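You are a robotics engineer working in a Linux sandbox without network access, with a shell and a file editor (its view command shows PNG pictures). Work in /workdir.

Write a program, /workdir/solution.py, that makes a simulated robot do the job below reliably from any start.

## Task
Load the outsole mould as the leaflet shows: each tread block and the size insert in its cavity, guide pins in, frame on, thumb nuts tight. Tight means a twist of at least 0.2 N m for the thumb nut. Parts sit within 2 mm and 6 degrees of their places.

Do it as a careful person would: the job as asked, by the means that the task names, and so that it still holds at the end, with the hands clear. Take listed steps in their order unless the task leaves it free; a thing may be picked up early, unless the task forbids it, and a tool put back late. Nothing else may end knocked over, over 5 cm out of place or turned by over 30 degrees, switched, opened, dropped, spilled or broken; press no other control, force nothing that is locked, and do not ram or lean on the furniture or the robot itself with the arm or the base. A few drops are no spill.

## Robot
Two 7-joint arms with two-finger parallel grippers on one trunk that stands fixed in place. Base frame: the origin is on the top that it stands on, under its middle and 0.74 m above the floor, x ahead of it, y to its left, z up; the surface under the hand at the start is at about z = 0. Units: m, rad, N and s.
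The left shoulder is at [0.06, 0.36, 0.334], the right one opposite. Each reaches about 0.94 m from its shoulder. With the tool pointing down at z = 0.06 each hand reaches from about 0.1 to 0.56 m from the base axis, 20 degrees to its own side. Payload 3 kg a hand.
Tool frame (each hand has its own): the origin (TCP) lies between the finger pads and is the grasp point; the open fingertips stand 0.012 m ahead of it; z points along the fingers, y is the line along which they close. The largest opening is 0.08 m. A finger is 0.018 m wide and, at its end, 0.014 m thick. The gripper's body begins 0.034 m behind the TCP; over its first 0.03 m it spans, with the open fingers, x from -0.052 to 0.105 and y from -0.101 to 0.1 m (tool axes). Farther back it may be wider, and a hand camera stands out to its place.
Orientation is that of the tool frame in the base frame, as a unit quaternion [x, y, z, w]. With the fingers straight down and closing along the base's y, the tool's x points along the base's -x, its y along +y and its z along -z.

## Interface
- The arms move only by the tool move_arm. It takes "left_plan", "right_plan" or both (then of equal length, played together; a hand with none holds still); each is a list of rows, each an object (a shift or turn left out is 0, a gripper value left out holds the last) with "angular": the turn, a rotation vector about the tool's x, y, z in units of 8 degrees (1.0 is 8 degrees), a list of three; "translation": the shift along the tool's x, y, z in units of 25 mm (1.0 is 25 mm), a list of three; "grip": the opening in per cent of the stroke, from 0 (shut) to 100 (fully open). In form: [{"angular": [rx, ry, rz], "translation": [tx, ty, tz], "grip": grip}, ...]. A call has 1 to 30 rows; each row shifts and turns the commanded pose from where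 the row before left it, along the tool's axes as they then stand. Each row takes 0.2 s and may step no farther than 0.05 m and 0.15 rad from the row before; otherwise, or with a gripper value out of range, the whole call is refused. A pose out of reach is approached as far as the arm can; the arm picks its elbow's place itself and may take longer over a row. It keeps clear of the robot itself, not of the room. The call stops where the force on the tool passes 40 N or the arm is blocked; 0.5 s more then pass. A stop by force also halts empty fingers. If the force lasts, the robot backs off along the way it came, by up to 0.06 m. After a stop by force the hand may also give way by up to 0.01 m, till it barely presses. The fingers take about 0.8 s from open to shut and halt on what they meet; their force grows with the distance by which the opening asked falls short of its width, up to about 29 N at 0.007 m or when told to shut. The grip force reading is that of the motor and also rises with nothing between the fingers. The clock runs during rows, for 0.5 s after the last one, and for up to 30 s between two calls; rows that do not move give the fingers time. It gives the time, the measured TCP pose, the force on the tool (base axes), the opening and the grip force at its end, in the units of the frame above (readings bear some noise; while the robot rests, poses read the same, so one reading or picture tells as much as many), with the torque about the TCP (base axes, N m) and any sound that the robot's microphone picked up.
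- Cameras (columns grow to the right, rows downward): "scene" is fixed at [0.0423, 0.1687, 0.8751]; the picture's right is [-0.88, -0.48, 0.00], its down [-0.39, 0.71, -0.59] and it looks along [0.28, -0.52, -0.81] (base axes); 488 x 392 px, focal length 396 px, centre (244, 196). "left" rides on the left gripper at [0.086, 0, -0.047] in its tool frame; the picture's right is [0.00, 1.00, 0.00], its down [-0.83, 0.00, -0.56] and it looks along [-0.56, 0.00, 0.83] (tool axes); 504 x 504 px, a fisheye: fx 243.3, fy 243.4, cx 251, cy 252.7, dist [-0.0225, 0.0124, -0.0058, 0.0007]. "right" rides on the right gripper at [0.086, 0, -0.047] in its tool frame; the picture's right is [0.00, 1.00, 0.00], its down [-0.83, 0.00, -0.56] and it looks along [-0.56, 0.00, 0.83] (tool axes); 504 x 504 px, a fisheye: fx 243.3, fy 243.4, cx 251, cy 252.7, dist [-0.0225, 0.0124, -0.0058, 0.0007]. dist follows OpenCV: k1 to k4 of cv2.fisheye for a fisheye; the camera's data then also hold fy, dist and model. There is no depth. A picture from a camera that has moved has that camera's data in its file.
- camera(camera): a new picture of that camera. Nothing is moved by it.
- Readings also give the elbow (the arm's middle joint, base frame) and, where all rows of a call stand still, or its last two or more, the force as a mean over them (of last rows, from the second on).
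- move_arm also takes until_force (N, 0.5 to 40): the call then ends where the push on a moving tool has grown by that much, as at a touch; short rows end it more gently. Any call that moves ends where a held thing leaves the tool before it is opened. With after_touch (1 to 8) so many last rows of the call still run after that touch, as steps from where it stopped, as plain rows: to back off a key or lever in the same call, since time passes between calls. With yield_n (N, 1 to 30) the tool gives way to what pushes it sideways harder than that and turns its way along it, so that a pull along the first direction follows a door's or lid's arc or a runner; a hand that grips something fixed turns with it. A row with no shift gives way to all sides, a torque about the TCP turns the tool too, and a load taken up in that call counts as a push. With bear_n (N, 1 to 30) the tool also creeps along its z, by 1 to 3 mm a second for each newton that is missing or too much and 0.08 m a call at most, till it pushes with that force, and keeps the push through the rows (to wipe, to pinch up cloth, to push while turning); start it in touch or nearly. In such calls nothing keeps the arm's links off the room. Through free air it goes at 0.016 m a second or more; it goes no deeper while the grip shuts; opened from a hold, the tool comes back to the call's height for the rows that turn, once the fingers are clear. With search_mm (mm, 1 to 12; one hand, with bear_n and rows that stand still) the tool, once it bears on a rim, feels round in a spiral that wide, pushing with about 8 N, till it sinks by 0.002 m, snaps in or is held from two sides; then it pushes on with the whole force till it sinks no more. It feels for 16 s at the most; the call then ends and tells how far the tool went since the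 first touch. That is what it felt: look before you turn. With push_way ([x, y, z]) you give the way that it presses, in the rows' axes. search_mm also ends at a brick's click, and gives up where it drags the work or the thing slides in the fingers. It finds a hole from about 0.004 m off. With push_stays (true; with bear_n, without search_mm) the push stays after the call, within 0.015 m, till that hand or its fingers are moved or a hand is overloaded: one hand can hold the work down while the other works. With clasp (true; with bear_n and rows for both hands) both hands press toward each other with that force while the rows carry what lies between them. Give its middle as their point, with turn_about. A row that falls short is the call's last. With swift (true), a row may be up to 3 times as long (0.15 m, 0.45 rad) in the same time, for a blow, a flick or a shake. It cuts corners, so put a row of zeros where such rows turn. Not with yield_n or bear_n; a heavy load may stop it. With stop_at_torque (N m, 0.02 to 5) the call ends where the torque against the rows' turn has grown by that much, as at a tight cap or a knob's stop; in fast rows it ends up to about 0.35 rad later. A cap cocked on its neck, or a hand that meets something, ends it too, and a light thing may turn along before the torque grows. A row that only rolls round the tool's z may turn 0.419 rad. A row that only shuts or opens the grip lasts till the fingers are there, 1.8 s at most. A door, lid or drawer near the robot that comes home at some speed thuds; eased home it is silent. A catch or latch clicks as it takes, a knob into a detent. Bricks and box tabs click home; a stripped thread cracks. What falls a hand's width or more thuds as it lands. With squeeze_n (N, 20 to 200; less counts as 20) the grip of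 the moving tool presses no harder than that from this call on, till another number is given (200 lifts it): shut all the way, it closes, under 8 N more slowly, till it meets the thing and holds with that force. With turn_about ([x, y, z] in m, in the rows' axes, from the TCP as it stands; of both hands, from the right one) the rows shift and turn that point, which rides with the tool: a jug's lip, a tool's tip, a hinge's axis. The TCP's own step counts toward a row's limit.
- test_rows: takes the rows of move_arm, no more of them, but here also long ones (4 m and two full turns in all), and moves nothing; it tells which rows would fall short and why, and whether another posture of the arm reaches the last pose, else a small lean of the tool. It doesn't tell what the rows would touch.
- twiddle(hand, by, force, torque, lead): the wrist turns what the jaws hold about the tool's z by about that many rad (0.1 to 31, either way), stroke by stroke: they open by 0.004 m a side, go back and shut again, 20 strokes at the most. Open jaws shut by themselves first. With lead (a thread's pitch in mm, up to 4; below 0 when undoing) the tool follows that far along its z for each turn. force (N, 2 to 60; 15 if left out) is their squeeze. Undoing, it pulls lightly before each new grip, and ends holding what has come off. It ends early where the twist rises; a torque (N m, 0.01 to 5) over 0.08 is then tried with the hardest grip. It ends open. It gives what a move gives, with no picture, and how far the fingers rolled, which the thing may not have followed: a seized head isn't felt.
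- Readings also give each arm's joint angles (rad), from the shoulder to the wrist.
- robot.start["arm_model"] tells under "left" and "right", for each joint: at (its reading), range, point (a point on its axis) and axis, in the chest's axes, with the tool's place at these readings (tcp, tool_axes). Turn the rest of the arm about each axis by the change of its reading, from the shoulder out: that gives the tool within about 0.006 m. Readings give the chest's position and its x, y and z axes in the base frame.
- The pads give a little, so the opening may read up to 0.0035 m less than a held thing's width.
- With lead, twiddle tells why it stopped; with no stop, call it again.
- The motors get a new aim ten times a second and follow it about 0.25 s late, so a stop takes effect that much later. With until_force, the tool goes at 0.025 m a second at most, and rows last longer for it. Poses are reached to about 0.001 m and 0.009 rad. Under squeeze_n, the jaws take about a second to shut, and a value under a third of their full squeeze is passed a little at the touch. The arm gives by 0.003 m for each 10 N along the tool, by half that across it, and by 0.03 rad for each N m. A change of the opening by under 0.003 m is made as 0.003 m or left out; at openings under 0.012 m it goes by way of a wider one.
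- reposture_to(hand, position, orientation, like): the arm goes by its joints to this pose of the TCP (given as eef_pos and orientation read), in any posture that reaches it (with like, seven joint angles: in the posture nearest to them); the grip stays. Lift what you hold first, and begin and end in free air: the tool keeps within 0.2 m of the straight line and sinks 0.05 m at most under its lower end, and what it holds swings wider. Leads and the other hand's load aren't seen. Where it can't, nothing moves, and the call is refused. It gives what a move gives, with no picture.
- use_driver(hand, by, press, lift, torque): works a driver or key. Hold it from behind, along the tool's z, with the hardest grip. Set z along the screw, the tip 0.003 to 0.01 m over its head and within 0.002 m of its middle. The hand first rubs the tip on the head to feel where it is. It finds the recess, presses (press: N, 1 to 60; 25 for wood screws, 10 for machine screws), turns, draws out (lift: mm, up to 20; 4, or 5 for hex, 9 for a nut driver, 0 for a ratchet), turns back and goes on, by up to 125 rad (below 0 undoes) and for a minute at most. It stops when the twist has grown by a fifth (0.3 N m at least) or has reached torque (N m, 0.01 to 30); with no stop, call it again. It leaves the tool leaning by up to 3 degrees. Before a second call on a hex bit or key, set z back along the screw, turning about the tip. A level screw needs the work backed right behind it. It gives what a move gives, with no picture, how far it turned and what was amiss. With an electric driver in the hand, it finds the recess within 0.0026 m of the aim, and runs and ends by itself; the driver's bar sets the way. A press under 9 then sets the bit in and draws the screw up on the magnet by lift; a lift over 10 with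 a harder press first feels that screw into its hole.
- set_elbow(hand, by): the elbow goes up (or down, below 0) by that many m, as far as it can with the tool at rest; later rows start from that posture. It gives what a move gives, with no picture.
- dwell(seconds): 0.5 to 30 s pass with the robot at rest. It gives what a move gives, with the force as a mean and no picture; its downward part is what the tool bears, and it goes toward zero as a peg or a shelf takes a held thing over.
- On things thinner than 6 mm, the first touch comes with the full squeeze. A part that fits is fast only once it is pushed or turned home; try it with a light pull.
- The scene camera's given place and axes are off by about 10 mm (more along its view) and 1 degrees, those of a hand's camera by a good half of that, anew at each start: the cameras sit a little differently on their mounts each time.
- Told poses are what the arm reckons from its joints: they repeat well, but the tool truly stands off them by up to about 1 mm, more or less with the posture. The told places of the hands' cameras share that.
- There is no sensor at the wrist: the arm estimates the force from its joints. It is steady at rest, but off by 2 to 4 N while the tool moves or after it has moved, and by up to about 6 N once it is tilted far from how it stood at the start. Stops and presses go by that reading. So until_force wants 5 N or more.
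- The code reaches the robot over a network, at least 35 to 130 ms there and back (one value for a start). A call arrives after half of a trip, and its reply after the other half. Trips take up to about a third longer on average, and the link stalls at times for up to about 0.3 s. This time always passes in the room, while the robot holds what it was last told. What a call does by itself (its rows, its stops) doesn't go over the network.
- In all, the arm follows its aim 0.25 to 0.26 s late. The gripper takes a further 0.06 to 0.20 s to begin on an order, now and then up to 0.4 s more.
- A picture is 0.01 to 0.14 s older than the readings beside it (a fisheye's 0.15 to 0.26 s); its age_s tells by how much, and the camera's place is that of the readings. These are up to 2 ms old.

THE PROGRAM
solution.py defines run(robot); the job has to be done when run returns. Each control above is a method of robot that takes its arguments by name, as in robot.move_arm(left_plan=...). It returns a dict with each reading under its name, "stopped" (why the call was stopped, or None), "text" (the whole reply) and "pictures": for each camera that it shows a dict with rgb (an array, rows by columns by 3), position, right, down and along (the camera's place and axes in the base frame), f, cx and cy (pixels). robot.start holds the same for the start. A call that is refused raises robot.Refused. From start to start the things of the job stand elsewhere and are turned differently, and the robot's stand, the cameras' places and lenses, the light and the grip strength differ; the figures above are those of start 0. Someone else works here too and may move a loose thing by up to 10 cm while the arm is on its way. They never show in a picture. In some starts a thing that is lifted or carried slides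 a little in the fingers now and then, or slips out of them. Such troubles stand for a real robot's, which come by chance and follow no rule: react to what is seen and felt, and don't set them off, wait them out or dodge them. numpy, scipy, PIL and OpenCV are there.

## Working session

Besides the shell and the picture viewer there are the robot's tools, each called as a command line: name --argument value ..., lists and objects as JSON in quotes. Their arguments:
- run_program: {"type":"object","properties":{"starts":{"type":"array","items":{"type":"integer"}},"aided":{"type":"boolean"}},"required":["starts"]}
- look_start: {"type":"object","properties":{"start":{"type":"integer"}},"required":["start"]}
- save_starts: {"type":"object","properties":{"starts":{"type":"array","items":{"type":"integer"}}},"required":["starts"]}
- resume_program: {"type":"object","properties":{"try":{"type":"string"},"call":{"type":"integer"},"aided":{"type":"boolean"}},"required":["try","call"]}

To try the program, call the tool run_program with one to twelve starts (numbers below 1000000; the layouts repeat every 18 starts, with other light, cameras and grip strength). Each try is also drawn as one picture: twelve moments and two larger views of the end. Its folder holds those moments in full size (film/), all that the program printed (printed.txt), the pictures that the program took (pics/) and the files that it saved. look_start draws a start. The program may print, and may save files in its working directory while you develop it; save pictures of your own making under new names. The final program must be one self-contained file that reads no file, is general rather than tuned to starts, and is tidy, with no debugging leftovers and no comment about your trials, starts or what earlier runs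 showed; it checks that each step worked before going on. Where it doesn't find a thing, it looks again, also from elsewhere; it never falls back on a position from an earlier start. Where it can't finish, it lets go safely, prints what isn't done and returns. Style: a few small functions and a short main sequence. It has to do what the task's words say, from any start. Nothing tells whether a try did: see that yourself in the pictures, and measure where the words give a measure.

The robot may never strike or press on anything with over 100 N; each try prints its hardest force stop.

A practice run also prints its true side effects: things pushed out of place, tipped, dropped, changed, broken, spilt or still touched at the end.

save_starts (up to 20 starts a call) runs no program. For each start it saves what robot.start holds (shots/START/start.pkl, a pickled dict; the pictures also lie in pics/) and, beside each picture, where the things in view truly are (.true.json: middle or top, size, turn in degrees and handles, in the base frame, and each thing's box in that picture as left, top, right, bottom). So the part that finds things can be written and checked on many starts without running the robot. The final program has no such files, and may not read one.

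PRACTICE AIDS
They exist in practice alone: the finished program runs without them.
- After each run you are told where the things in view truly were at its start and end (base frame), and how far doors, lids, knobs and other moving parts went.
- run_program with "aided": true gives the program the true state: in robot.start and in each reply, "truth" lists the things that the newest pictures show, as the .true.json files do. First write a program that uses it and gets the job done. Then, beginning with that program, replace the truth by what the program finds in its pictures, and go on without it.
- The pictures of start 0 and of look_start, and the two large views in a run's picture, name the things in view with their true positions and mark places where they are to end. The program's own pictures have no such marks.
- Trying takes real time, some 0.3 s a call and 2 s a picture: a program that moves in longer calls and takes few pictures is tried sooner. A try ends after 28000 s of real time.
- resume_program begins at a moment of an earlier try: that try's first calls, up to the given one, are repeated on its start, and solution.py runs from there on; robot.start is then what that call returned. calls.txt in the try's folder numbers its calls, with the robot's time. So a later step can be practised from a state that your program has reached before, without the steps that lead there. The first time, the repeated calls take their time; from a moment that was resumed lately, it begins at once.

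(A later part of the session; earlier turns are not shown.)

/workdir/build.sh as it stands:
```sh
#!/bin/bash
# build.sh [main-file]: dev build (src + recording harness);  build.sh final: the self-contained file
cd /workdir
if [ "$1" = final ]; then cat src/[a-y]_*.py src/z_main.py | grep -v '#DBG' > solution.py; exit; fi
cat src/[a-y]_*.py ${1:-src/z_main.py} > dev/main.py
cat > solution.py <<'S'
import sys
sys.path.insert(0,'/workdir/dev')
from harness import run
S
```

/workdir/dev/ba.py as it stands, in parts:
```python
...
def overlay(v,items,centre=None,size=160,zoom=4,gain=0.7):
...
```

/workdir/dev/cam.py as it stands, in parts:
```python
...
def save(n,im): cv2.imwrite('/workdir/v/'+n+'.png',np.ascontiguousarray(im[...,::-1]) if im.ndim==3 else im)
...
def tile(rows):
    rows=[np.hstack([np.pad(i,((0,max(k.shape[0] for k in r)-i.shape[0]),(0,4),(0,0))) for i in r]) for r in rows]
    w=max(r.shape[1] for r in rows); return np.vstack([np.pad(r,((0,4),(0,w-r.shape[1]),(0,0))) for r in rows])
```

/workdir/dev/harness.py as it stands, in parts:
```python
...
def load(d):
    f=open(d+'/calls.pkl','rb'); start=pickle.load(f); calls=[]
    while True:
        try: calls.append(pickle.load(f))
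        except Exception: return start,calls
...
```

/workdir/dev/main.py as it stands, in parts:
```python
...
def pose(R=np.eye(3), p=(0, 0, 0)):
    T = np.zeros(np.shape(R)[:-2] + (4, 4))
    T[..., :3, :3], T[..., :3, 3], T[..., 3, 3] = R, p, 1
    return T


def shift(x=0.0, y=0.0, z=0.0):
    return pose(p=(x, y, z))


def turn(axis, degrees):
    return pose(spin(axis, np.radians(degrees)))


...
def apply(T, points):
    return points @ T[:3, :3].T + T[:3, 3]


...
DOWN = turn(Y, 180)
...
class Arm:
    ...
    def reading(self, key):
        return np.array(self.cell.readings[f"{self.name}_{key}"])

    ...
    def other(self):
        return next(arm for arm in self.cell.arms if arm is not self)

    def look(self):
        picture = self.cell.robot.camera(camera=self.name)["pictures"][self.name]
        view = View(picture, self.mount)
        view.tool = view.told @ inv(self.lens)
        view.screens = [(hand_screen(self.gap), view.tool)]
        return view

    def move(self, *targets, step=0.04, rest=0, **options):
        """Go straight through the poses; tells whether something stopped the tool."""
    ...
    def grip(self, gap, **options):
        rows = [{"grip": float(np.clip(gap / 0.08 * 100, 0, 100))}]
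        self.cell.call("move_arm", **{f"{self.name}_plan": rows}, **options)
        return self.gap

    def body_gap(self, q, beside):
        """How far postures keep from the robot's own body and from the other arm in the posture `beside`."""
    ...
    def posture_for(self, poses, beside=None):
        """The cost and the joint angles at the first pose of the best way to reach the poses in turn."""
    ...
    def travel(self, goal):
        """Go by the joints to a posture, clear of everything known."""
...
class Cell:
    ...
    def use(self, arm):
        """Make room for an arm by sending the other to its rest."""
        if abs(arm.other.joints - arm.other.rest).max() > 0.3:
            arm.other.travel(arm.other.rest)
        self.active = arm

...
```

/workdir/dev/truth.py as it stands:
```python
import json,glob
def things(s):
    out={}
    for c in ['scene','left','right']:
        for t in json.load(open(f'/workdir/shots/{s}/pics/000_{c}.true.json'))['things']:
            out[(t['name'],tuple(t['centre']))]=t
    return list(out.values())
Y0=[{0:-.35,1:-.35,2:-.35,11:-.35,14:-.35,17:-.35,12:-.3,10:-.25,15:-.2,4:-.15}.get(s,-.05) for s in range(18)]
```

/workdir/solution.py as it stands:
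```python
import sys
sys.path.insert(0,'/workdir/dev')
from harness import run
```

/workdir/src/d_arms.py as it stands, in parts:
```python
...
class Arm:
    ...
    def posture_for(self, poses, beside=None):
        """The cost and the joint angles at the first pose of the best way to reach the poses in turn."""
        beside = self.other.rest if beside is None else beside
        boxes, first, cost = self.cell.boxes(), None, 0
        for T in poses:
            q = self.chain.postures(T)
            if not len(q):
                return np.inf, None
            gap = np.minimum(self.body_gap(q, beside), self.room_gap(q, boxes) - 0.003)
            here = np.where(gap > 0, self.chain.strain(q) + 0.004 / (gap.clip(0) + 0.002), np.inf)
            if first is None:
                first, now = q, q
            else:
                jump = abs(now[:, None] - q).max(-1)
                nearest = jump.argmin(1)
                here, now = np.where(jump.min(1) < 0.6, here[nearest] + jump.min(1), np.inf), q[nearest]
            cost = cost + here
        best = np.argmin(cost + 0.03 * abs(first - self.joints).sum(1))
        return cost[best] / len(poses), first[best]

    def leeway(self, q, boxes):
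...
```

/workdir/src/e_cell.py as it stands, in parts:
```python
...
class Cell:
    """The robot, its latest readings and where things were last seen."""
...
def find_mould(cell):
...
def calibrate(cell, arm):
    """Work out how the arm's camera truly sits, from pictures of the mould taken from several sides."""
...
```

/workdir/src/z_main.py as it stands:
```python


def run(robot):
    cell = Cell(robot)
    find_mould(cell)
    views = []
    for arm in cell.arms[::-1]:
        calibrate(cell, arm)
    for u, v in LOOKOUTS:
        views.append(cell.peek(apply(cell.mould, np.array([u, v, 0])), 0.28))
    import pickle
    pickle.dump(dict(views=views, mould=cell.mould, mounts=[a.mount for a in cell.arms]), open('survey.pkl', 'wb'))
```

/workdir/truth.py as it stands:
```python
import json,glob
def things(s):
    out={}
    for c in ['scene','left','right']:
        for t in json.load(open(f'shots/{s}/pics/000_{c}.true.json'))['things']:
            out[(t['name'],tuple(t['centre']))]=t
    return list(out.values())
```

```bash
cd /workdir
cat > dev/m_side.py <<'E'


def run(robot):
    import pickle
    cell = Cell(robot)
    find_mould(cell)
    for arm in cell.arms[::-1]:
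        calibrate(cell, arm)
    L,R=cell.arms; out=[]
    def keep(tag,v):
        del v.light, v.slope; v.rgb=v.rgb.astype(np.uint8); out.append((tag,v,R.tool,R.gap))
    cell.use(R)
    show=shift(0.38,-0.08,0.25)
    eye=pose(np.column_stack([Z,-X,-Y]),(0.38,0.0,0.25-0.086-0.015))
    for tag,c,yaw,z,w in [('block',(0.382+.0009,-0.385+.0011),-30-90,.022,.03),('orange',(0.223-.0009,-0.336-.0012),74-90,.022,.03),('insert',(0.211,0.184),13,.019,.04),('nut',(0.157,0.205),0,.02,.045),('pin',(0.468,-0.342),0,.045,.03)]:
        opts=[]
        for k in (0,180):
            G=shift(*c,z)@turn(Z,yaw+90+k)@DOWN
            opts.append((*R.posture_for([shift(z=.06)@G,G]),G))
        cost,q,G=min(opts,key=lambda o:o[0]); print(tag,cost)
        if q is None: continue
        R.travel(q); R.grip(w); R.move(G,rest=2); keep(tag+' open',R.look())
        R.grip(0); print(' gap',R.gap,R.reading('grasp_force'),R.reading('force'))
        R.move(shift(z=.07)@G,rest=2); print(' gap',R.gap,R.reading('grasp_force'),R.reading('force')); keep(tag+' own',R.look())
        R.travel(R.posture_for([show@DOWN])[1])
        cst,ql=L.posture_for([eye],R.joints); print(cst); L.travel(ql)
        keep(tag+' a',L.look())
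        R.move(show@turn(Z,-90)@shift(z=0)@DOWN@shift(),rest=3) if 0 else R.move(shift(0,-.045,0)@show@turn(Z,80)@DOWN,rest=3)
        keep(tag+' b',L.look())
        L.travel(L.rest); R.travel(q); R.move(G,rest=1); R.grip(w); R.move(shift(z=.06)@G)
    pickle.dump(out, open('side.pkl', 'wb'))
E
./build.sh dev/m_side.py
```

```text
(no output)
```

run_program --starts '[3]' --aided true

```text
start 3: the program ran to its end; ended at 55 s after 36 calls; force stops 0; side effects: mould block1 is still touched; picture: runs/010_start3/film.png
truly, at the start (base frame, m): orange tread block middle [0.223, -0.336, 0.01], turned 74.0 degrees; black tread block middle [0.382, -0.385, 0.01], turned -30.0 degrees; grey tread block middle [0.038, -0.126, 0.01], turned 64.0 degrees; grey tread block middle [0.583, -0.388, 0.01], turned -84.0 degrees; black tread block middle [0.129, -0.128, 0.01], turned -106.0 degrees; black tread block middle [0.383, 0.187, 0.01], turned -22.0 degrees; orange tread block middle [0.531, 0.289, 0.01], turned -13.0 degrees; grey tread block middle [0.134, -0.239, 0.01], turned 31.0 degrees; black tread block middle [0.118, 0.063, 0.01], turned -108.0 degrees; black tread block middle [0.294, 0.158, 0.01], turned 159.0 degrees; orange tread block middle [0.622, -0.305, 0.01], turned -176.0 degrees; brass size insert middle [0.211, 0.184, 0.008], turned 13.0 degrees; blue mould frame middle [0.413, -0.048, 0.016], turned -91.0 degrees; guide pin middle [0.468, 0.242, 0.027], turned 90.0 degrees; guide pin middle [0.468, -0.342, 0.027], turned 90.0 degrees; thumb nut middle [0.157, 0.205, 0.009], turned 169.0 degrees
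truly, at the end (base frame, m): orange tread block middle [0.223, -0.336, 0.01], turned 74.0 degrees; black tread block middle [0.381, -0.386, 0.079], turned -30.0 degrees; grey tread block middle [0.038, -0.126, 0.01], turned 64.0 degrees; grey tread block middle [0.583, -0.388, 0.01], turned -84.0 degrees; black tread block middle [0.129, -0.128, 0.01], turned -106.0 degrees; black tread block middle [0.383, 0.187, 0.01], turned -22.0 degrees; orange tread block middle [0.531, 0.289, 0.01], turned -13.0 degrees; grey tread block middle [0.134, -0.239, 0.01], turned 31.0 degrees; black tread block middle [0.118, 0.063, 0.01], turned -108.0 degrees; black tread block middle [0.294, 0.158, 0.01], turned 159.0 degrees; orange tread block middle [0.622, -0.305, 0.01], turned -176.0 degrees; brass size insert middle [0.211, 0.184, 0.008], turned 13.0 degrees; blue mould frame middle [0.413, -0.048, 0.016], turned -91.0 degrees; guide pin middle [0.468, 0.242, 0.027], turned 90.0 degrees; guide pin middle [0.468, -0.342, 0.027], turned 90.0 degrees; thumb nut middle [0.157, 0.205, 0.009], turned 169.0 degrees
    raise Trouble(f"the {self.name} arm finds no way")
main.Trouble: the right arm finds no way
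 real 71 s, in calls 65 s
```

```bash
cd /workdir && tail -n +13 runs/010_start3/log.txt
```

```text
block inf
 gap 0.0097 21.2 [-0.4  2.   1.8]
 gap 0.0097 22.0 [-0.3  1.7 -0.4]
   REFUSED 33 reposture_to it found no way there; nothing moved
   REFUSED 34 reposture_to it found no way there; nothing moved
   REFUSED 35 reposture_to it found no way there; nothing moved
   REFUSED 36 reposture_to it found no way there; nothing moved
Traceback (most recent call last):
  File "/workdir/dev/harness.py", line 24, in run
    try: main.run(r)
         ~~~~~~~~^^^
  File "/workdir/dev/main.py", line 748, in run
    R.travel(R.posture_for([show@DOWN])[1])
    ~~~~~~~~^^^^^^^^^^^^^^^^^^^^^^^^^^^^^^^
  File "/workdir/dev/main.py", line 577, in travel
    raise Trouble(f"the {self.name} arm finds no way")
main.Trouble: the right arm finds no way
```

View /workdir/runs/010_start3/film.png

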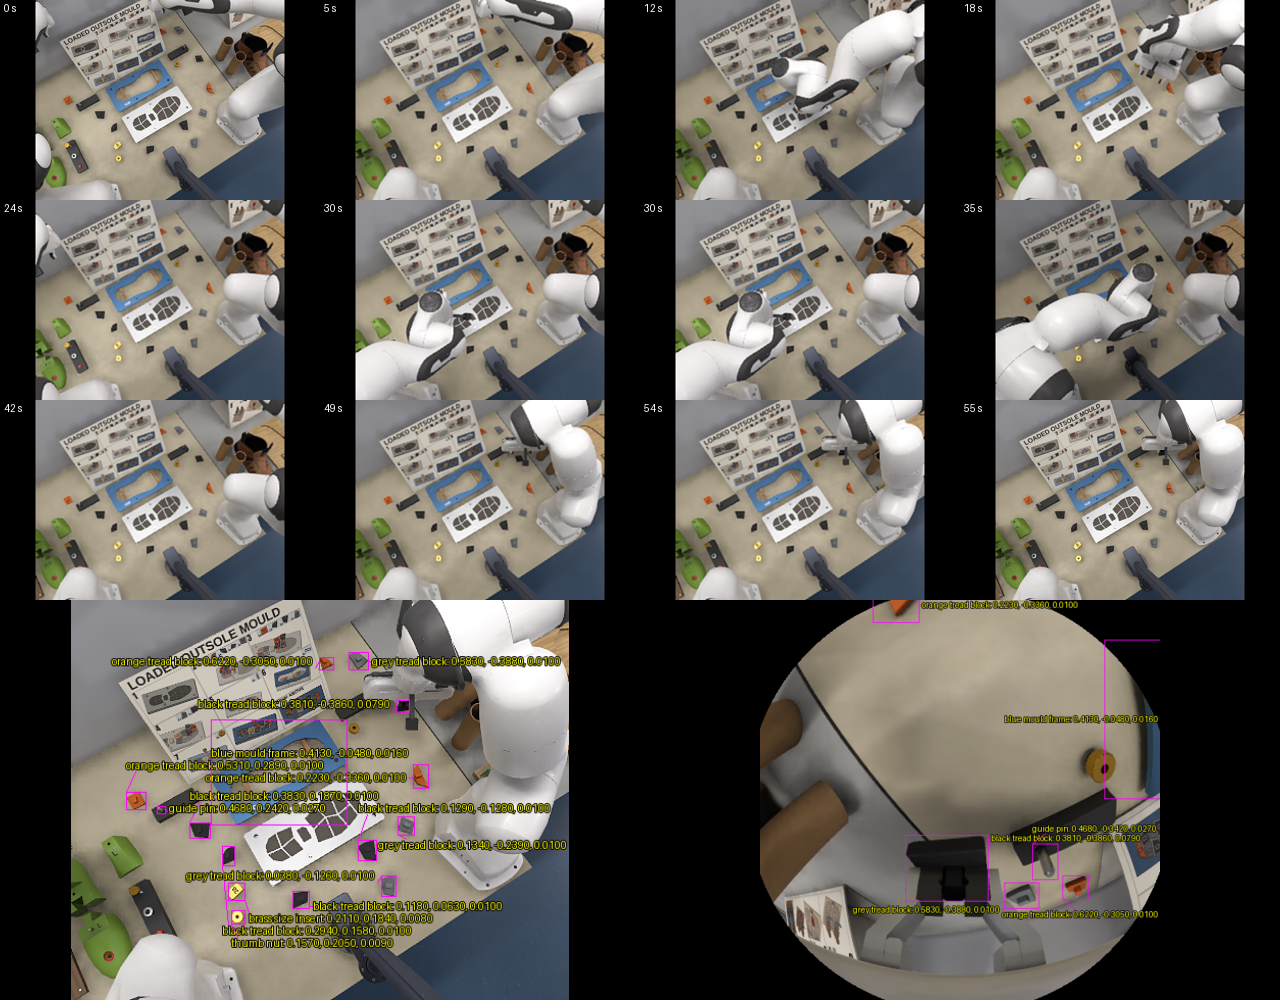

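```bash
cd /workdir && tail -n 12 runs/010_start3/calls.txt | cut -c1-250; python - <<'E'
import sys; sys.path.insert(0,'dev')
import harness
s,c=harness.load('runs/010_start3')
for n,k,o in c[-11:-4]:
    if 'text' in o: print(n,o['text'][:700].replace('\n',' | ')); print()
E
```

```text
21 35.5 s camera
22 38.2 s reposture_to
23 38.3 s camera
24 42.1 s reposture_to
25 45.3 s reposture_to
26 49.0 s reposture_to
27 50.4 s move_arm
28 51.8 s move_arm
29 51.9 s camera
30 53.1 s move_arm
31 54.5 s move_arm
32 54.6 s camera
reposture_to clock: 49.0 | left_eef_pos: [0.3552, 0.5669, 0.3601] | left_orientation: [-0.301, 0.953, 0.0, 0.0] | left_force: [1.2, -2.3, 1.6] | left_ft_torque: [0.04, 0.03, 0.18] | left_finger_gap: 0.08 | left_grasp_force: 0.1 | left_joint angles: [-0.658, -0.611, 0.04, 2.58, 0.026, 1.173, -0.023] | left_elbow: [-0.028, 0.288, 0.6399] | right_eef_pos: [0.3827, -0.3841, 0.0816] | right_orientation: [0.259, 0.966, -0.001, 0.001] | right_force: [-0.8, 0.5, -1.0] | right_ft_torque: [-0.09, -0.07, -0.13] | right_finger_gap: 0.08 | right_grasp_force: 0.1 | right_joint angles: [-2.421, -0.489, 2.154, 2.492, -2.271, -0.534, -3.622] | right_elbow: [0.2471, -0.287, 0.5918] | chest position: [-0.0, -0.0, 0.3339] | chest axes: [[1.0, 0.0, 0.0], [0.0,

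move_arm clock: 50.4 | left_eef_pos: [0.3552, 0.567, 0.3601] | left_orientation: [-0.301, 0.953, 0.0, 0.0] | left_force: [1.4, -2.0, 1.5] | left_mean force: [1.42, -2.16, 1.46] | left_ft_torque: [0.02, 0.05, 0.18] | left_finger_gap: 0.08 | left_grasp_force: 0.1 | left_joint angles: [-0.658, -0.611, 0.04, 2.58, 0.026, 1.173, -0.023] | left_elbow: [-0.028, 0.288, 0.6399] | right_eef_pos: [0.3829, -0.384, 0.0815] | right_orientation: [0.26, 0.966, -0.002, 0.0] | right_force: [-0.7, 0.5, -0.7] | right_mean force: [-0.82, 0.47, -0.83] | right_ft_torque: [-0.1, -0.07, -0.12] | right_finger_gap: 0.0296 | right_grasp_force: 0.1 | right_joint angles: [-2.421, -0.49, 2.154, 2.491, -2.271, -0.534, -3.62] | right_elbow: [0.2471, -0.287, 0.5918] | ri

move_arm clock: 51.8 | left_eef_pos: [0.3553, 0.5668, 0.3601] | left_orientation: [-0.301, 0.953, 0.0, 0.0] | left_force: [2.1, -2.2, 1.5] | left_mean force: [1.95, -2.17, 1.27] | left_ft_torque: [0.0, 0.13, 0.15] | left_finger_gap: 0.08 | left_grasp_force: 0.0 | left_joint angles: [-0.658, -0.611, 0.04, 2.58, 0.026, 1.173, -0.023] | left_elbow: [-0.028, 0.288, 0.6399] | right_eef_pos: [0.383, -0.384, 0.0225] | right_orientation: [0.26, 0.966, -0.001, 0.001] | right_force: [0.1, 1.2, 0.8] | right_mean force: [-0.17, 1.87, 0.45] | right_ft_torque: [-0.12, 0.04, -0.07] | right_finger_gap: 0.0296 | right_grasp_force: 0.0 | right_joint angles: [-2.834, -0.524, 2.583, 2.463, -2.255, -0.346, -3.662] | right_elbow: [0.2811, -0.3361, 0.5731] | r

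camera taken

move_arm clock: 53.1 | left_eef_pos: [0.3552, 0.567, 0.3601] | left_orientation: [-0.301, 0.953, 0.0, 0.0] | left_force: [1.9, -2.3, 1.3] | left_mean force: [1.97, -2.24, 1.35] | left_ft_torque: [0.0, 0.09, 0.16] | left_finger_gap: 0.08 | left_grasp_force: 0.1 | left_joint angles: [-0.658, -0.611, 0.04, 2.58, 0.026, 1.173, -0.023] | left_elbow: [-0.028, 0.288, 0.6399] | right_eef_pos: [0.3831, -0.3837, 0.0229] | right_orientation: [0.26, 0.966, -0.001, 0.001] | right_force: [-0.4, 2.0, 1.8] | right_mean force: [-0.29, 1.68, 1.29] | right_ft_torque: [-0.03, 0.0, -0.08] | right_finger_gap: 0.0097 | right_grasp_force: 21.2 | right_joint angles: [-2.831, -0.524, 2.58, 2.461, -2.255, -0.347, -3.66] | right_elbow: [0.281, -0.335, 0.5731] | rig

move_arm clock: 54.5 | left_eef_pos: [0.3551, 0.5671, 0.3601] | left_orientation: [-0.301, 0.953, 0.0, 0.0] | left_force: [2.4, -2.2, 1.1] | left_mean force: [2.44, -2.26, 1.32] | left_ft_torque: [0.08, 0.07, 0.21] | left_finger_gap: 0.08 | left_grasp_force: 0.1 | left_joint angles: [-0.658, -0.611, 0.04, 2.58, 0.026, 1.173, -0.023] | left_elbow: [-0.028, 0.288, 0.6399] | right_eef_pos: [0.3823, -0.3841, 0.0919] | right_orientation: [0.26, 0.966, -0.001, 0.001] | right_force: [-0.3, 1.7, -0.4] | right_mean force: [-0.89, 1.08, 0.44] | right_ft_torque: [-0.13, 0.12, -0.1] | right_finger_gap: 0.0097 | right_grasp_force: 22.0 | right_joint angles: [-2.529, -0.398, 2.299, 2.456, -2.499, -0.499, -3.386] | right_elbow: [0.2372, -0.311, 0.603

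camera taken
```

```bash
cd /workdir && ls runs/010_start3/film runs/010_start3/pics | tail -22 | tr '\n' ' '; python - <<'E'
import cv2,numpy as np,glob
f=sorted(glob.glob('runs/010_start3/film/*'))
a=[cv2.imread(x) for x in ('runs/010_start3/pics/029_right.png','runs/010_start3/pics/032_right.png')]
b=[cv2.resize(cv2.imread(x)[0:200,288:488],(504,504),interpolation=cv2.INTER_CUBIC) for x in (f[0],f[10])]
cv2.imwrite('v/a.png',np.vstack([np.hstack(a),np.hstack(b)]))
E
```

```text
006_right.json 006_right.png 008_right.json 008_right.png 011_right.json 011_right.png 013_right.json 013_right.png 016_right.json 016_right.png 021_left.json 021_left.png 024_left.json 024_left.png 027_left.json 027_left.png 029_left.json 029_left.png 037_right.json 037_right.png 041_right.json 041_right.png [ WARN:0@0.006] global loadsave.cpp:275 findDecoder imread_('runs/010_start3/pics/029_right.png'): can't open/read file: check file path/integrity
[ WARN:0@0.006] global loadsave.cpp:275 findDecoder imread_('runs/010_start3/pics/032_right.png'): can't open/read file: check file path/integrity
Traceback (most recent call last):
  File "<stdin>", line 5, in <module>
ValueError: all the input arrays must have same number of dimensions, but the array at index 0 has 2 dimension(s) and the array at index 1 has 3 dimension(s)
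```

View /workdir/v/a.png

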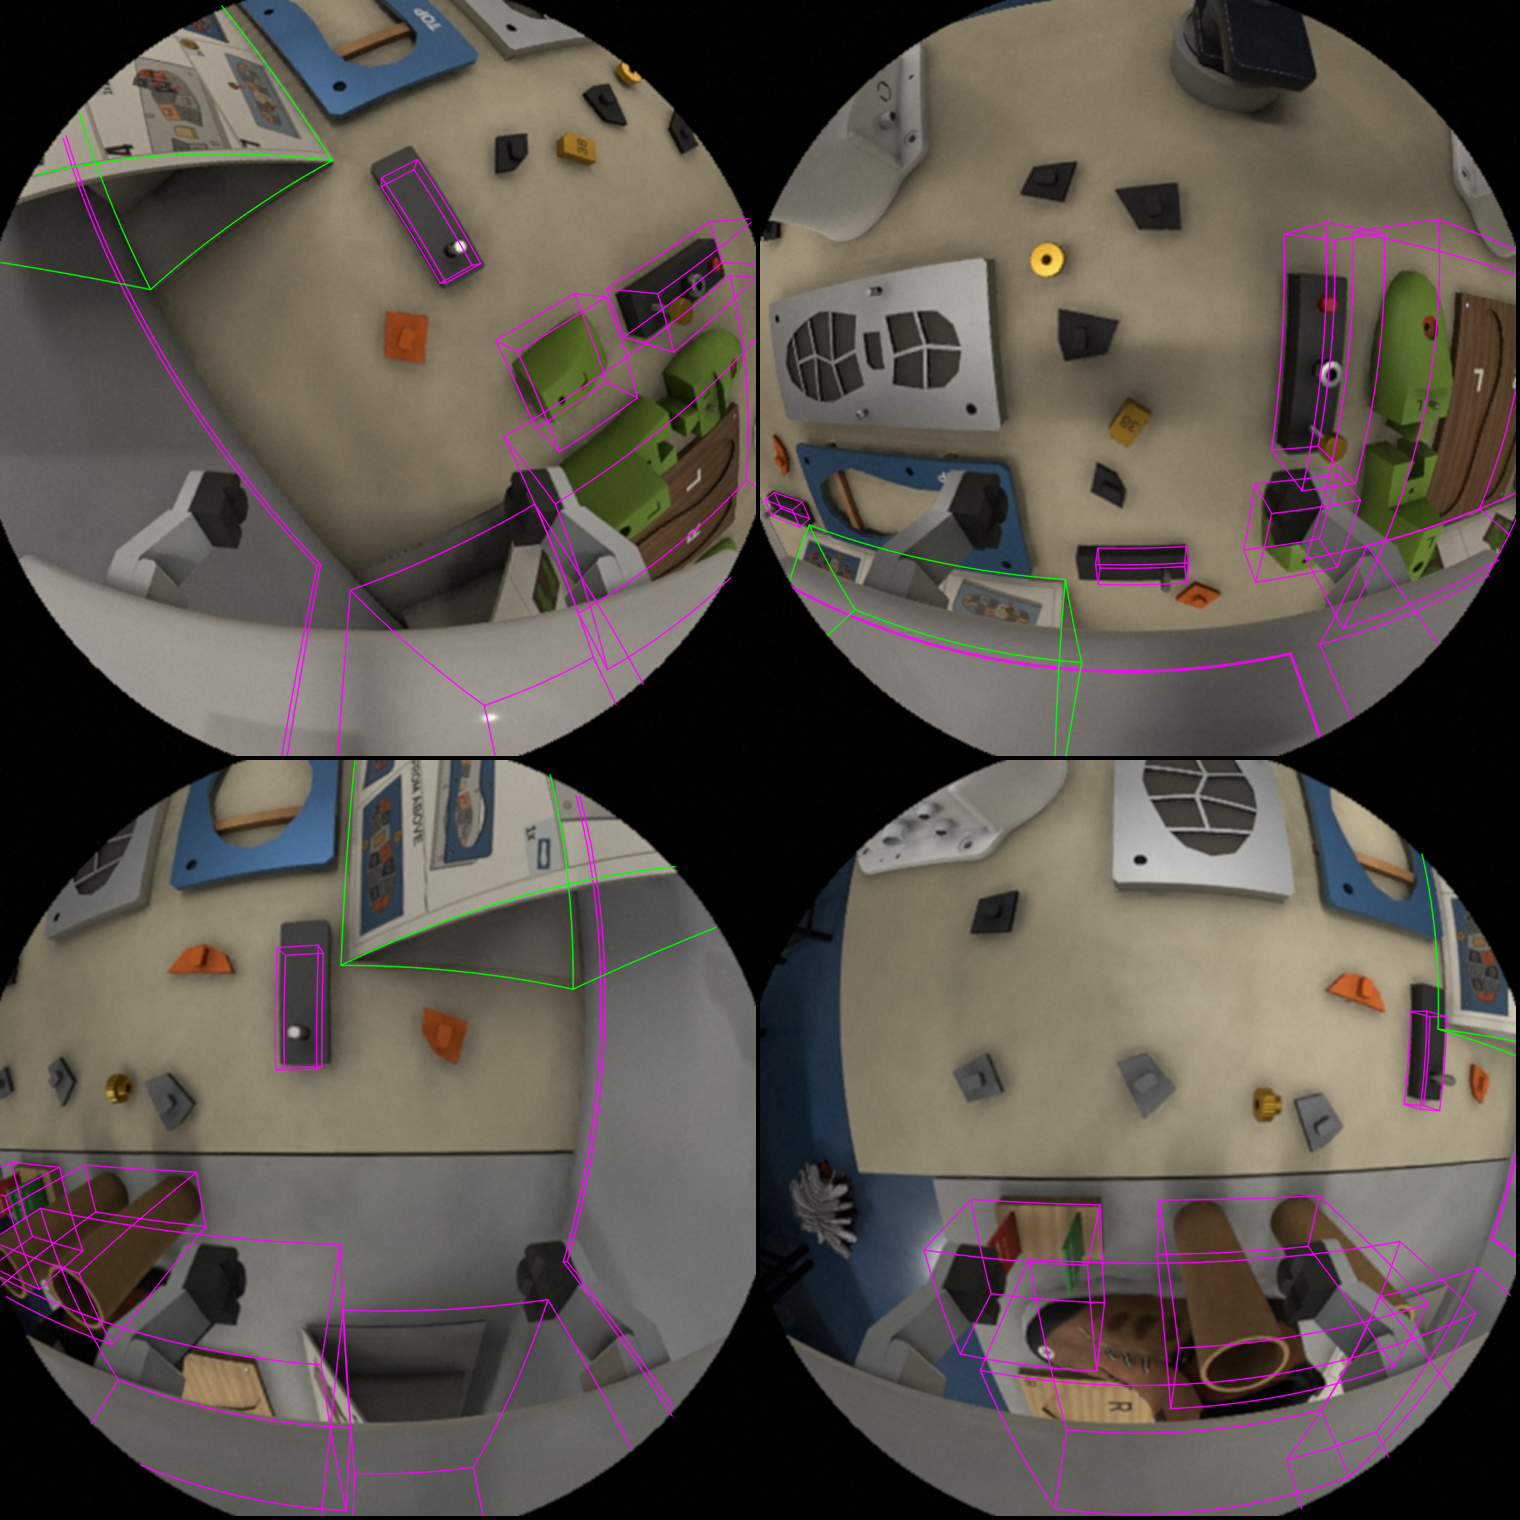

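```bash
cd /workdir && rm -f v/*.png; python - <<'E'
import cv2,numpy as np,glob
f=sorted(glob.glob('runs/010_start3/film/*'))
a=[cv2.imread(x) for x in ('runs/010_start3/pics/037_right.png','runs/010_start3/pics/041_right.png')]
b=[cv2.resize(cv2.imread(x)[0:200,288:488],(504,504),interpolation=cv2.INTER_CUBIC) for x in (f[0],f[10])]
cv2.imwrite('v/a.png',np.vstack([np.hstack(a),np.hstack(b)]))
E
```

```text
(no output)
```

View /workdir/v/a.png

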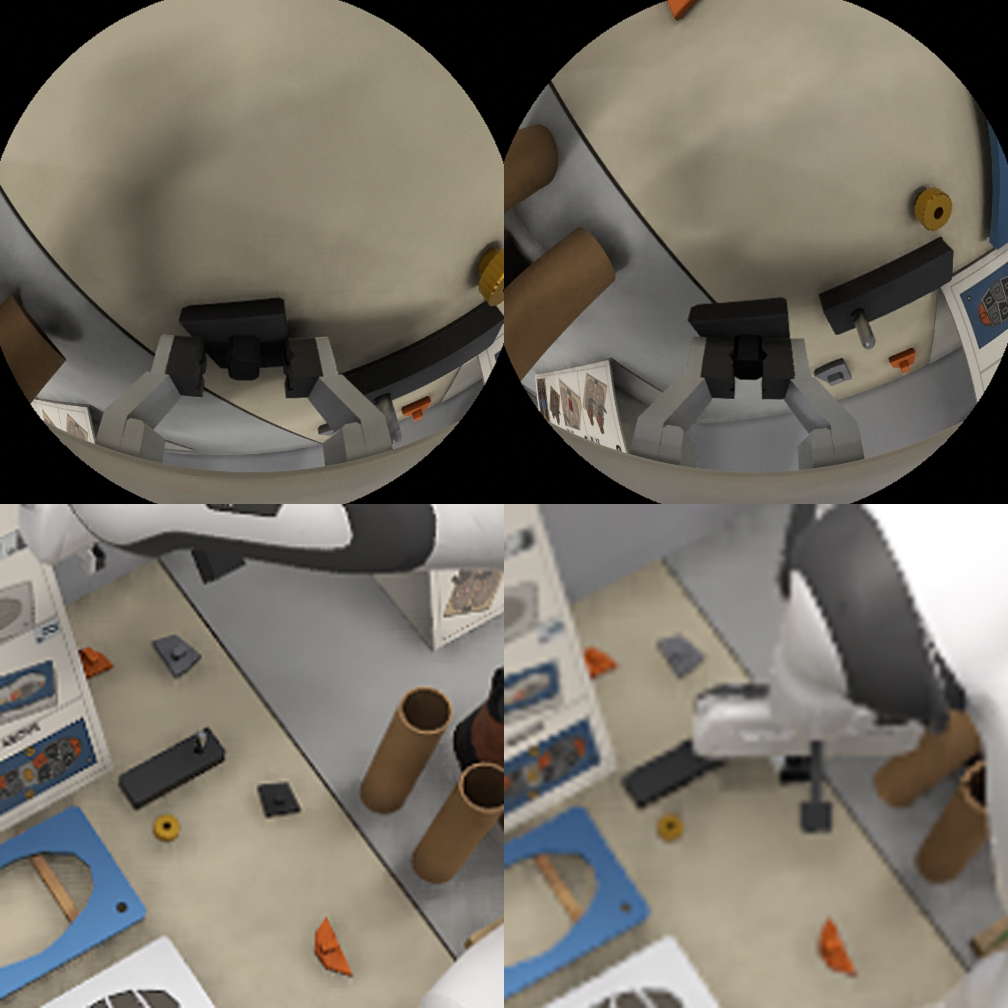

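```bash
cd /workdir && python - <<'E'
import sys; sys.path.insert(0,'dev')
import harness, main, numpy as np
from main import *
np.set_printoptions(precision=2,suppress=True,linewidth=200)
s,c=harness.load('runs/010_start3')
class R: start=s
cell=Cell(R); cell.mould=shift(.245,-.05)@turn(Z,-90)
for n,k,o in c:
    if isinstance(o,dict):
        cell.readings.update(o)
    if n=='reposture_to':
        a=cell.arms[k['hand']=='right']
        print(k['hand'],np.array(k['position']),np.array(k['like']),'->',a.joints if isinstance(o,dict) else o, a.body_gap(np.linspace(a.joints,k['like'],30),a.other.joints).min().round(3))
print(a.joints,a.chain.low,a.chain.high)
E
```

```text
left [0.35 0.57 0.36] [-0.66 -0.61  0.04  2.58  0.03  1.17 -0.02] -> [-0.66 -0.61  0.04  2.58  0.03  1.18 -0.03] 0.078
right [ 0.34 -0.17  0.33] [ 0.49 -0.43  0.1   2.48  0.06  1.43  0.03] -> [ 0.47 -0.44  0.12  2.48  0.06  1.42  0.02] 0.087
right [0.3  0.06 0.19] [0.8  0.17 0.2  2.22 0.13 1.06 0.4 ] -> [0.72 0.17 0.29 2.22 0.11 1.06 0.41] 0.109
right [ 0.27 -0.12  0.14] [ 0.77 -0.11  0.11  2.75 -0.06  0.84 -0.13] -> [ 0.75 -0.11  0.12  2.75 -0.06  0.83 -0.13] 0.061
right [0.19 0.06 0.14] [ 1.46  0.09 -0.11  2.52 -0.49  0.69 -0.86] -> [ 1.41  0.09 -0.06  2.52 -0.5   0.7  -0.86] 0.024
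right [ 0.29 -0.26  0.12] [-0.33 -0.24  0.52  2.98  0.95  0.89  0.4 ] -> [-0.29 -0.24  0.47  2.99  0.94  0.89  0.41] 0.034
right [ 0.35 -0.57  0.36] [-0.66 -0.61  0.04  2.58  0.03  1.17 -0.02] -> [-0.66 -0.61  0.04  2.58  0.03  1.18 -0.03] 0.078
left [0.52 0.23 0.38] [ 0.1  -0.15  0.13  2.1   0.09  1.34  0.24] -> [ 0.09 -0.15  0.14  2.09  0.09  1.35  0.24] 0.118
left [ 0.3  -0.16  0.19] [0.96 0.41 0.14 1.86 0.13 1.16 0.5 ] -> [0.94 0.41 0.16 1.86 0.13 1.15 0.51] 0.073
left [0.26 0.09 0.15] [ 0.79 -0.27  0.17  2.93  0.1   0.48  1.92] -> [ 0.8  -0.27  0.17  2.93  0.1   0.48  1.92] 0.041
left [ 0.22 -0.14  0.15] [ 1.16  0.22  0.1   2.3  -0.04  0.62 -1.34] -> [ 1.09  0.23  0.16  2.3  -0.07  0.62 -1.31] 0.053
left [0.24 0.   0.14] [ 1.03  0.08  0.1   2.51 -0.19  0.87 -0.29] -> [ 1.11  0.07  0.03  2.51 -0.19  0.86 -0.29] 0.068
left [0.35 0.57 0.36] [-0.66 -0.61  0.04  2.58  0.03  1.17 -0.02] -> [-0.66 -0.61  0.04  2.58  0.03  1.17 -0.02] 0.078
right [ 0.5  -0.51  0.25] [-1.2  -0.31  1.02  2.59 -0.72  0.61 -1.47] -> [-1.21 -0.31  1.03  2.59 -0.7   0.6  -1.48] 0.077
right [ 0.38 -0.38  0.08] [-2.44 -0.48  2.18  2.49 -2.3  -0.53 -3.6 ] -> [-2.42 -0.49  2.15  2.49 -2.27 -0.53 -3.62] 0.086
right [ 0.48 -0.31  0.17] [-0.81 -0.18  0.97  2.73 -1.11  0.36 -1.48] -> it found no way there; nothing moved 0.031
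right [ 0.57 -0.21  0.33] [-0.53 -0.35  0.81  2.54 -0.86  0.27 -1.76] -> it found no way there; nothing moved 0.08
right [ 0.57 -0.21  0.33] [-0.53 -0.35  0.81  2.54 -0.86  0.27 -1.76] -> it found no way there; nothing moved 0.08
right [ 0.57 -0.21  0.33] [-0.53 -0.35  0.81  2.54 -0.86  0.27 -1.76] -> it found no way there; nothing moved 0.08
[-2.53 -0.4   2.3   2.46 -2.5  -0.5  -3.39] [-2.86 -1.73 -2.86  0.1  -2.86 -0.58 -3.65] [2.86 1.73 2.86 3.04 2.86 3.12 2.08]
```

```bash
cd /workdir && python - <<'E'
s=open('src/d_arms.py').read()
s=s.replace("        return cost[best] / len(poses), first[best]\n","        return (cost[best] / len(poses), first[best]) if np.isfinite(cost[best]) else (np.inf, None)\n")
open('src/d_arms.py','w').write(s)
s=open('dev/m_side.py').read()
s=s.replace("('block',(0.382+.0009,-0.385+.0011),-30-90,.022,.03),","('block',(0.294-.0011,0.158-.0002),159-90,.022,.03),")
s=s.replace("('orange',(0.223-.0009,-0.336-.0012),74-90,.022,.03)","('grey',(0.134+.0013,-0.239-.0005),31-90,.022,.03)")
open('dev/m_side.py','w').write(s)
E
./build.sh dev/m_side.py
```

```text
(no output)
```

run_program --starts '[3]' --aided true

```text
start 3: the program ran to its end; ended at 152 s after 85 calls; force stops 1, the hardest at 40 N; side effects: none; picture: runs/011_start3/film.png
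truly, at the start (base frame, m): orange tread block middle [0.223, -0.336, 0.01], turned 74.0 degrees; black tread block middle [0.382, -0.385, 0.01], turned -30.0 degrees; grey tread block middle [0.038, -0.126, 0.01], turned 64.0 degrees; grey tread block middle [0.583, -0.388, 0.01], turned -84.0 degrees; black tread block middle [0.129, -0.128, 0.01], turned -106.0 degrees; black tread block middle [0.383, 0.187, 0.01], turned -22.0 degrees; orange tread block middle [0.531, 0.289, 0.01], turned -13.0 degrees; grey tread block middle [0.134, -0.239, 0.01], turned 31.0 degrees; black tread block middle [0.118, 0.063, 0.01], turned -108.0 degrees; black tread block middle [0.294, 0.158, 0.01], turned 159.0 degrees; orange tread block middle [0.622, -0.305, 0.01], turned -176.0 degrees; brass size insert middle [0.211, 0.184, 0.008], turned 13.0 degrees; blue mould frame middle [0.413, -0.048, 0.016], turned -91.0 degrees; guide pin middle [0.468, 0.242, 0.027], turned 90.0 degrees; guide pin middle [0.468, -0.342, 0.027], turned 90.0 degrees; thumb nut middle [0.157, 0.205, 0.009], turned 169.0 degrees
truly, at the end (base frame, m): orange tread block middle [0.223, -0.336, 0.01], turned 74.0 degrees; black tread block middle [0.382, -0.385, 0.01], turned -30.0 degrees; grey tread block middle [0.038, -0.126, 0.01], turned 64.0 degrees; grey tread block middle [0.583, -0.388, 0.01], turned -84.0 degrees; black tread block middle [0.129, -0.128, 0.01], turned -106.0 degrees; black tread block middle [0.383, 0.187, 0.01], turned -22.0 degrees; orange tread block middle [0.531, 0.289, 0.01], turned -13.0 degrees; grey tread block middle [0.134, -0.239, 0.01], turned 31.0 degrees; black tread block middle [0.118, 0.063, 0.01], turned -108.0 degrees; black tread block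 middle [0.293, 0.157, 0.01], turned 159.0 degrees; orange tread block middle [0.622, -0.305, 0.01], turned -176.0 degrees; brass size insert middle [0.211, 0.183, 0.008], turned 13.0 degrees; blue mould frame middle [0.413, -0.048, 0.016], turned -91.0 degrees; guide pin middle [0.468, 0.242, 0.027], turned 90.0 degrees; guide pin middle [0.431, -0.341, 0.014], turned 98.0 degrees; thumb nut middle [0.157, 0.205, 0.009], turned 169.0 degrees
 gap 0.0094 21.6 [-0.7  1.8 -0.7]
1.1620629864765983
 real 214 s, in calls 207 s
```

```bash
cd /workdir && tail -n +13 runs/011_start3/log.txt; cd dev; rm -f ../v/a.png; cat > t10.py <<'E'
from ba import *
S=pickle.load(open('runs/011_start3/side.pkl','rb'))
ims=[overlay(v,[],apply(T,np.array([0,0,.012])),100,3.7,0.6) for t,v,T,g in S if 'open' not in t]
ims=[i if k%3==0 else i[::-1,::-1] if 0 else i for k,i in enumerate(ims)]
save('a',tile([ims[k::3] for k in range(3)]))
E
python t10.py
```

```text
block 0.3947941611727306
 gap 0.0097 21.9 [-1.6  1.2  0.3]
 gap 0.0097 22.1 [-0.9  1.1 -0.6]
1.15993874528088
grey inf
insert 0.47802063245107707
 gap 0.0215 22.4 [-0.9  1.9  0.3]
 gap 0.0215 22.5 [-0.2  1.8 -1.6]
1.1763233618250926
nut inf
pin 0.3643286429051082
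 gap 0.009 21.6 [-1.2  0.9  1.1]
 gap 0.0094 21.6 [-0.7  1.8 -0.7]
1.1620629864765983
```

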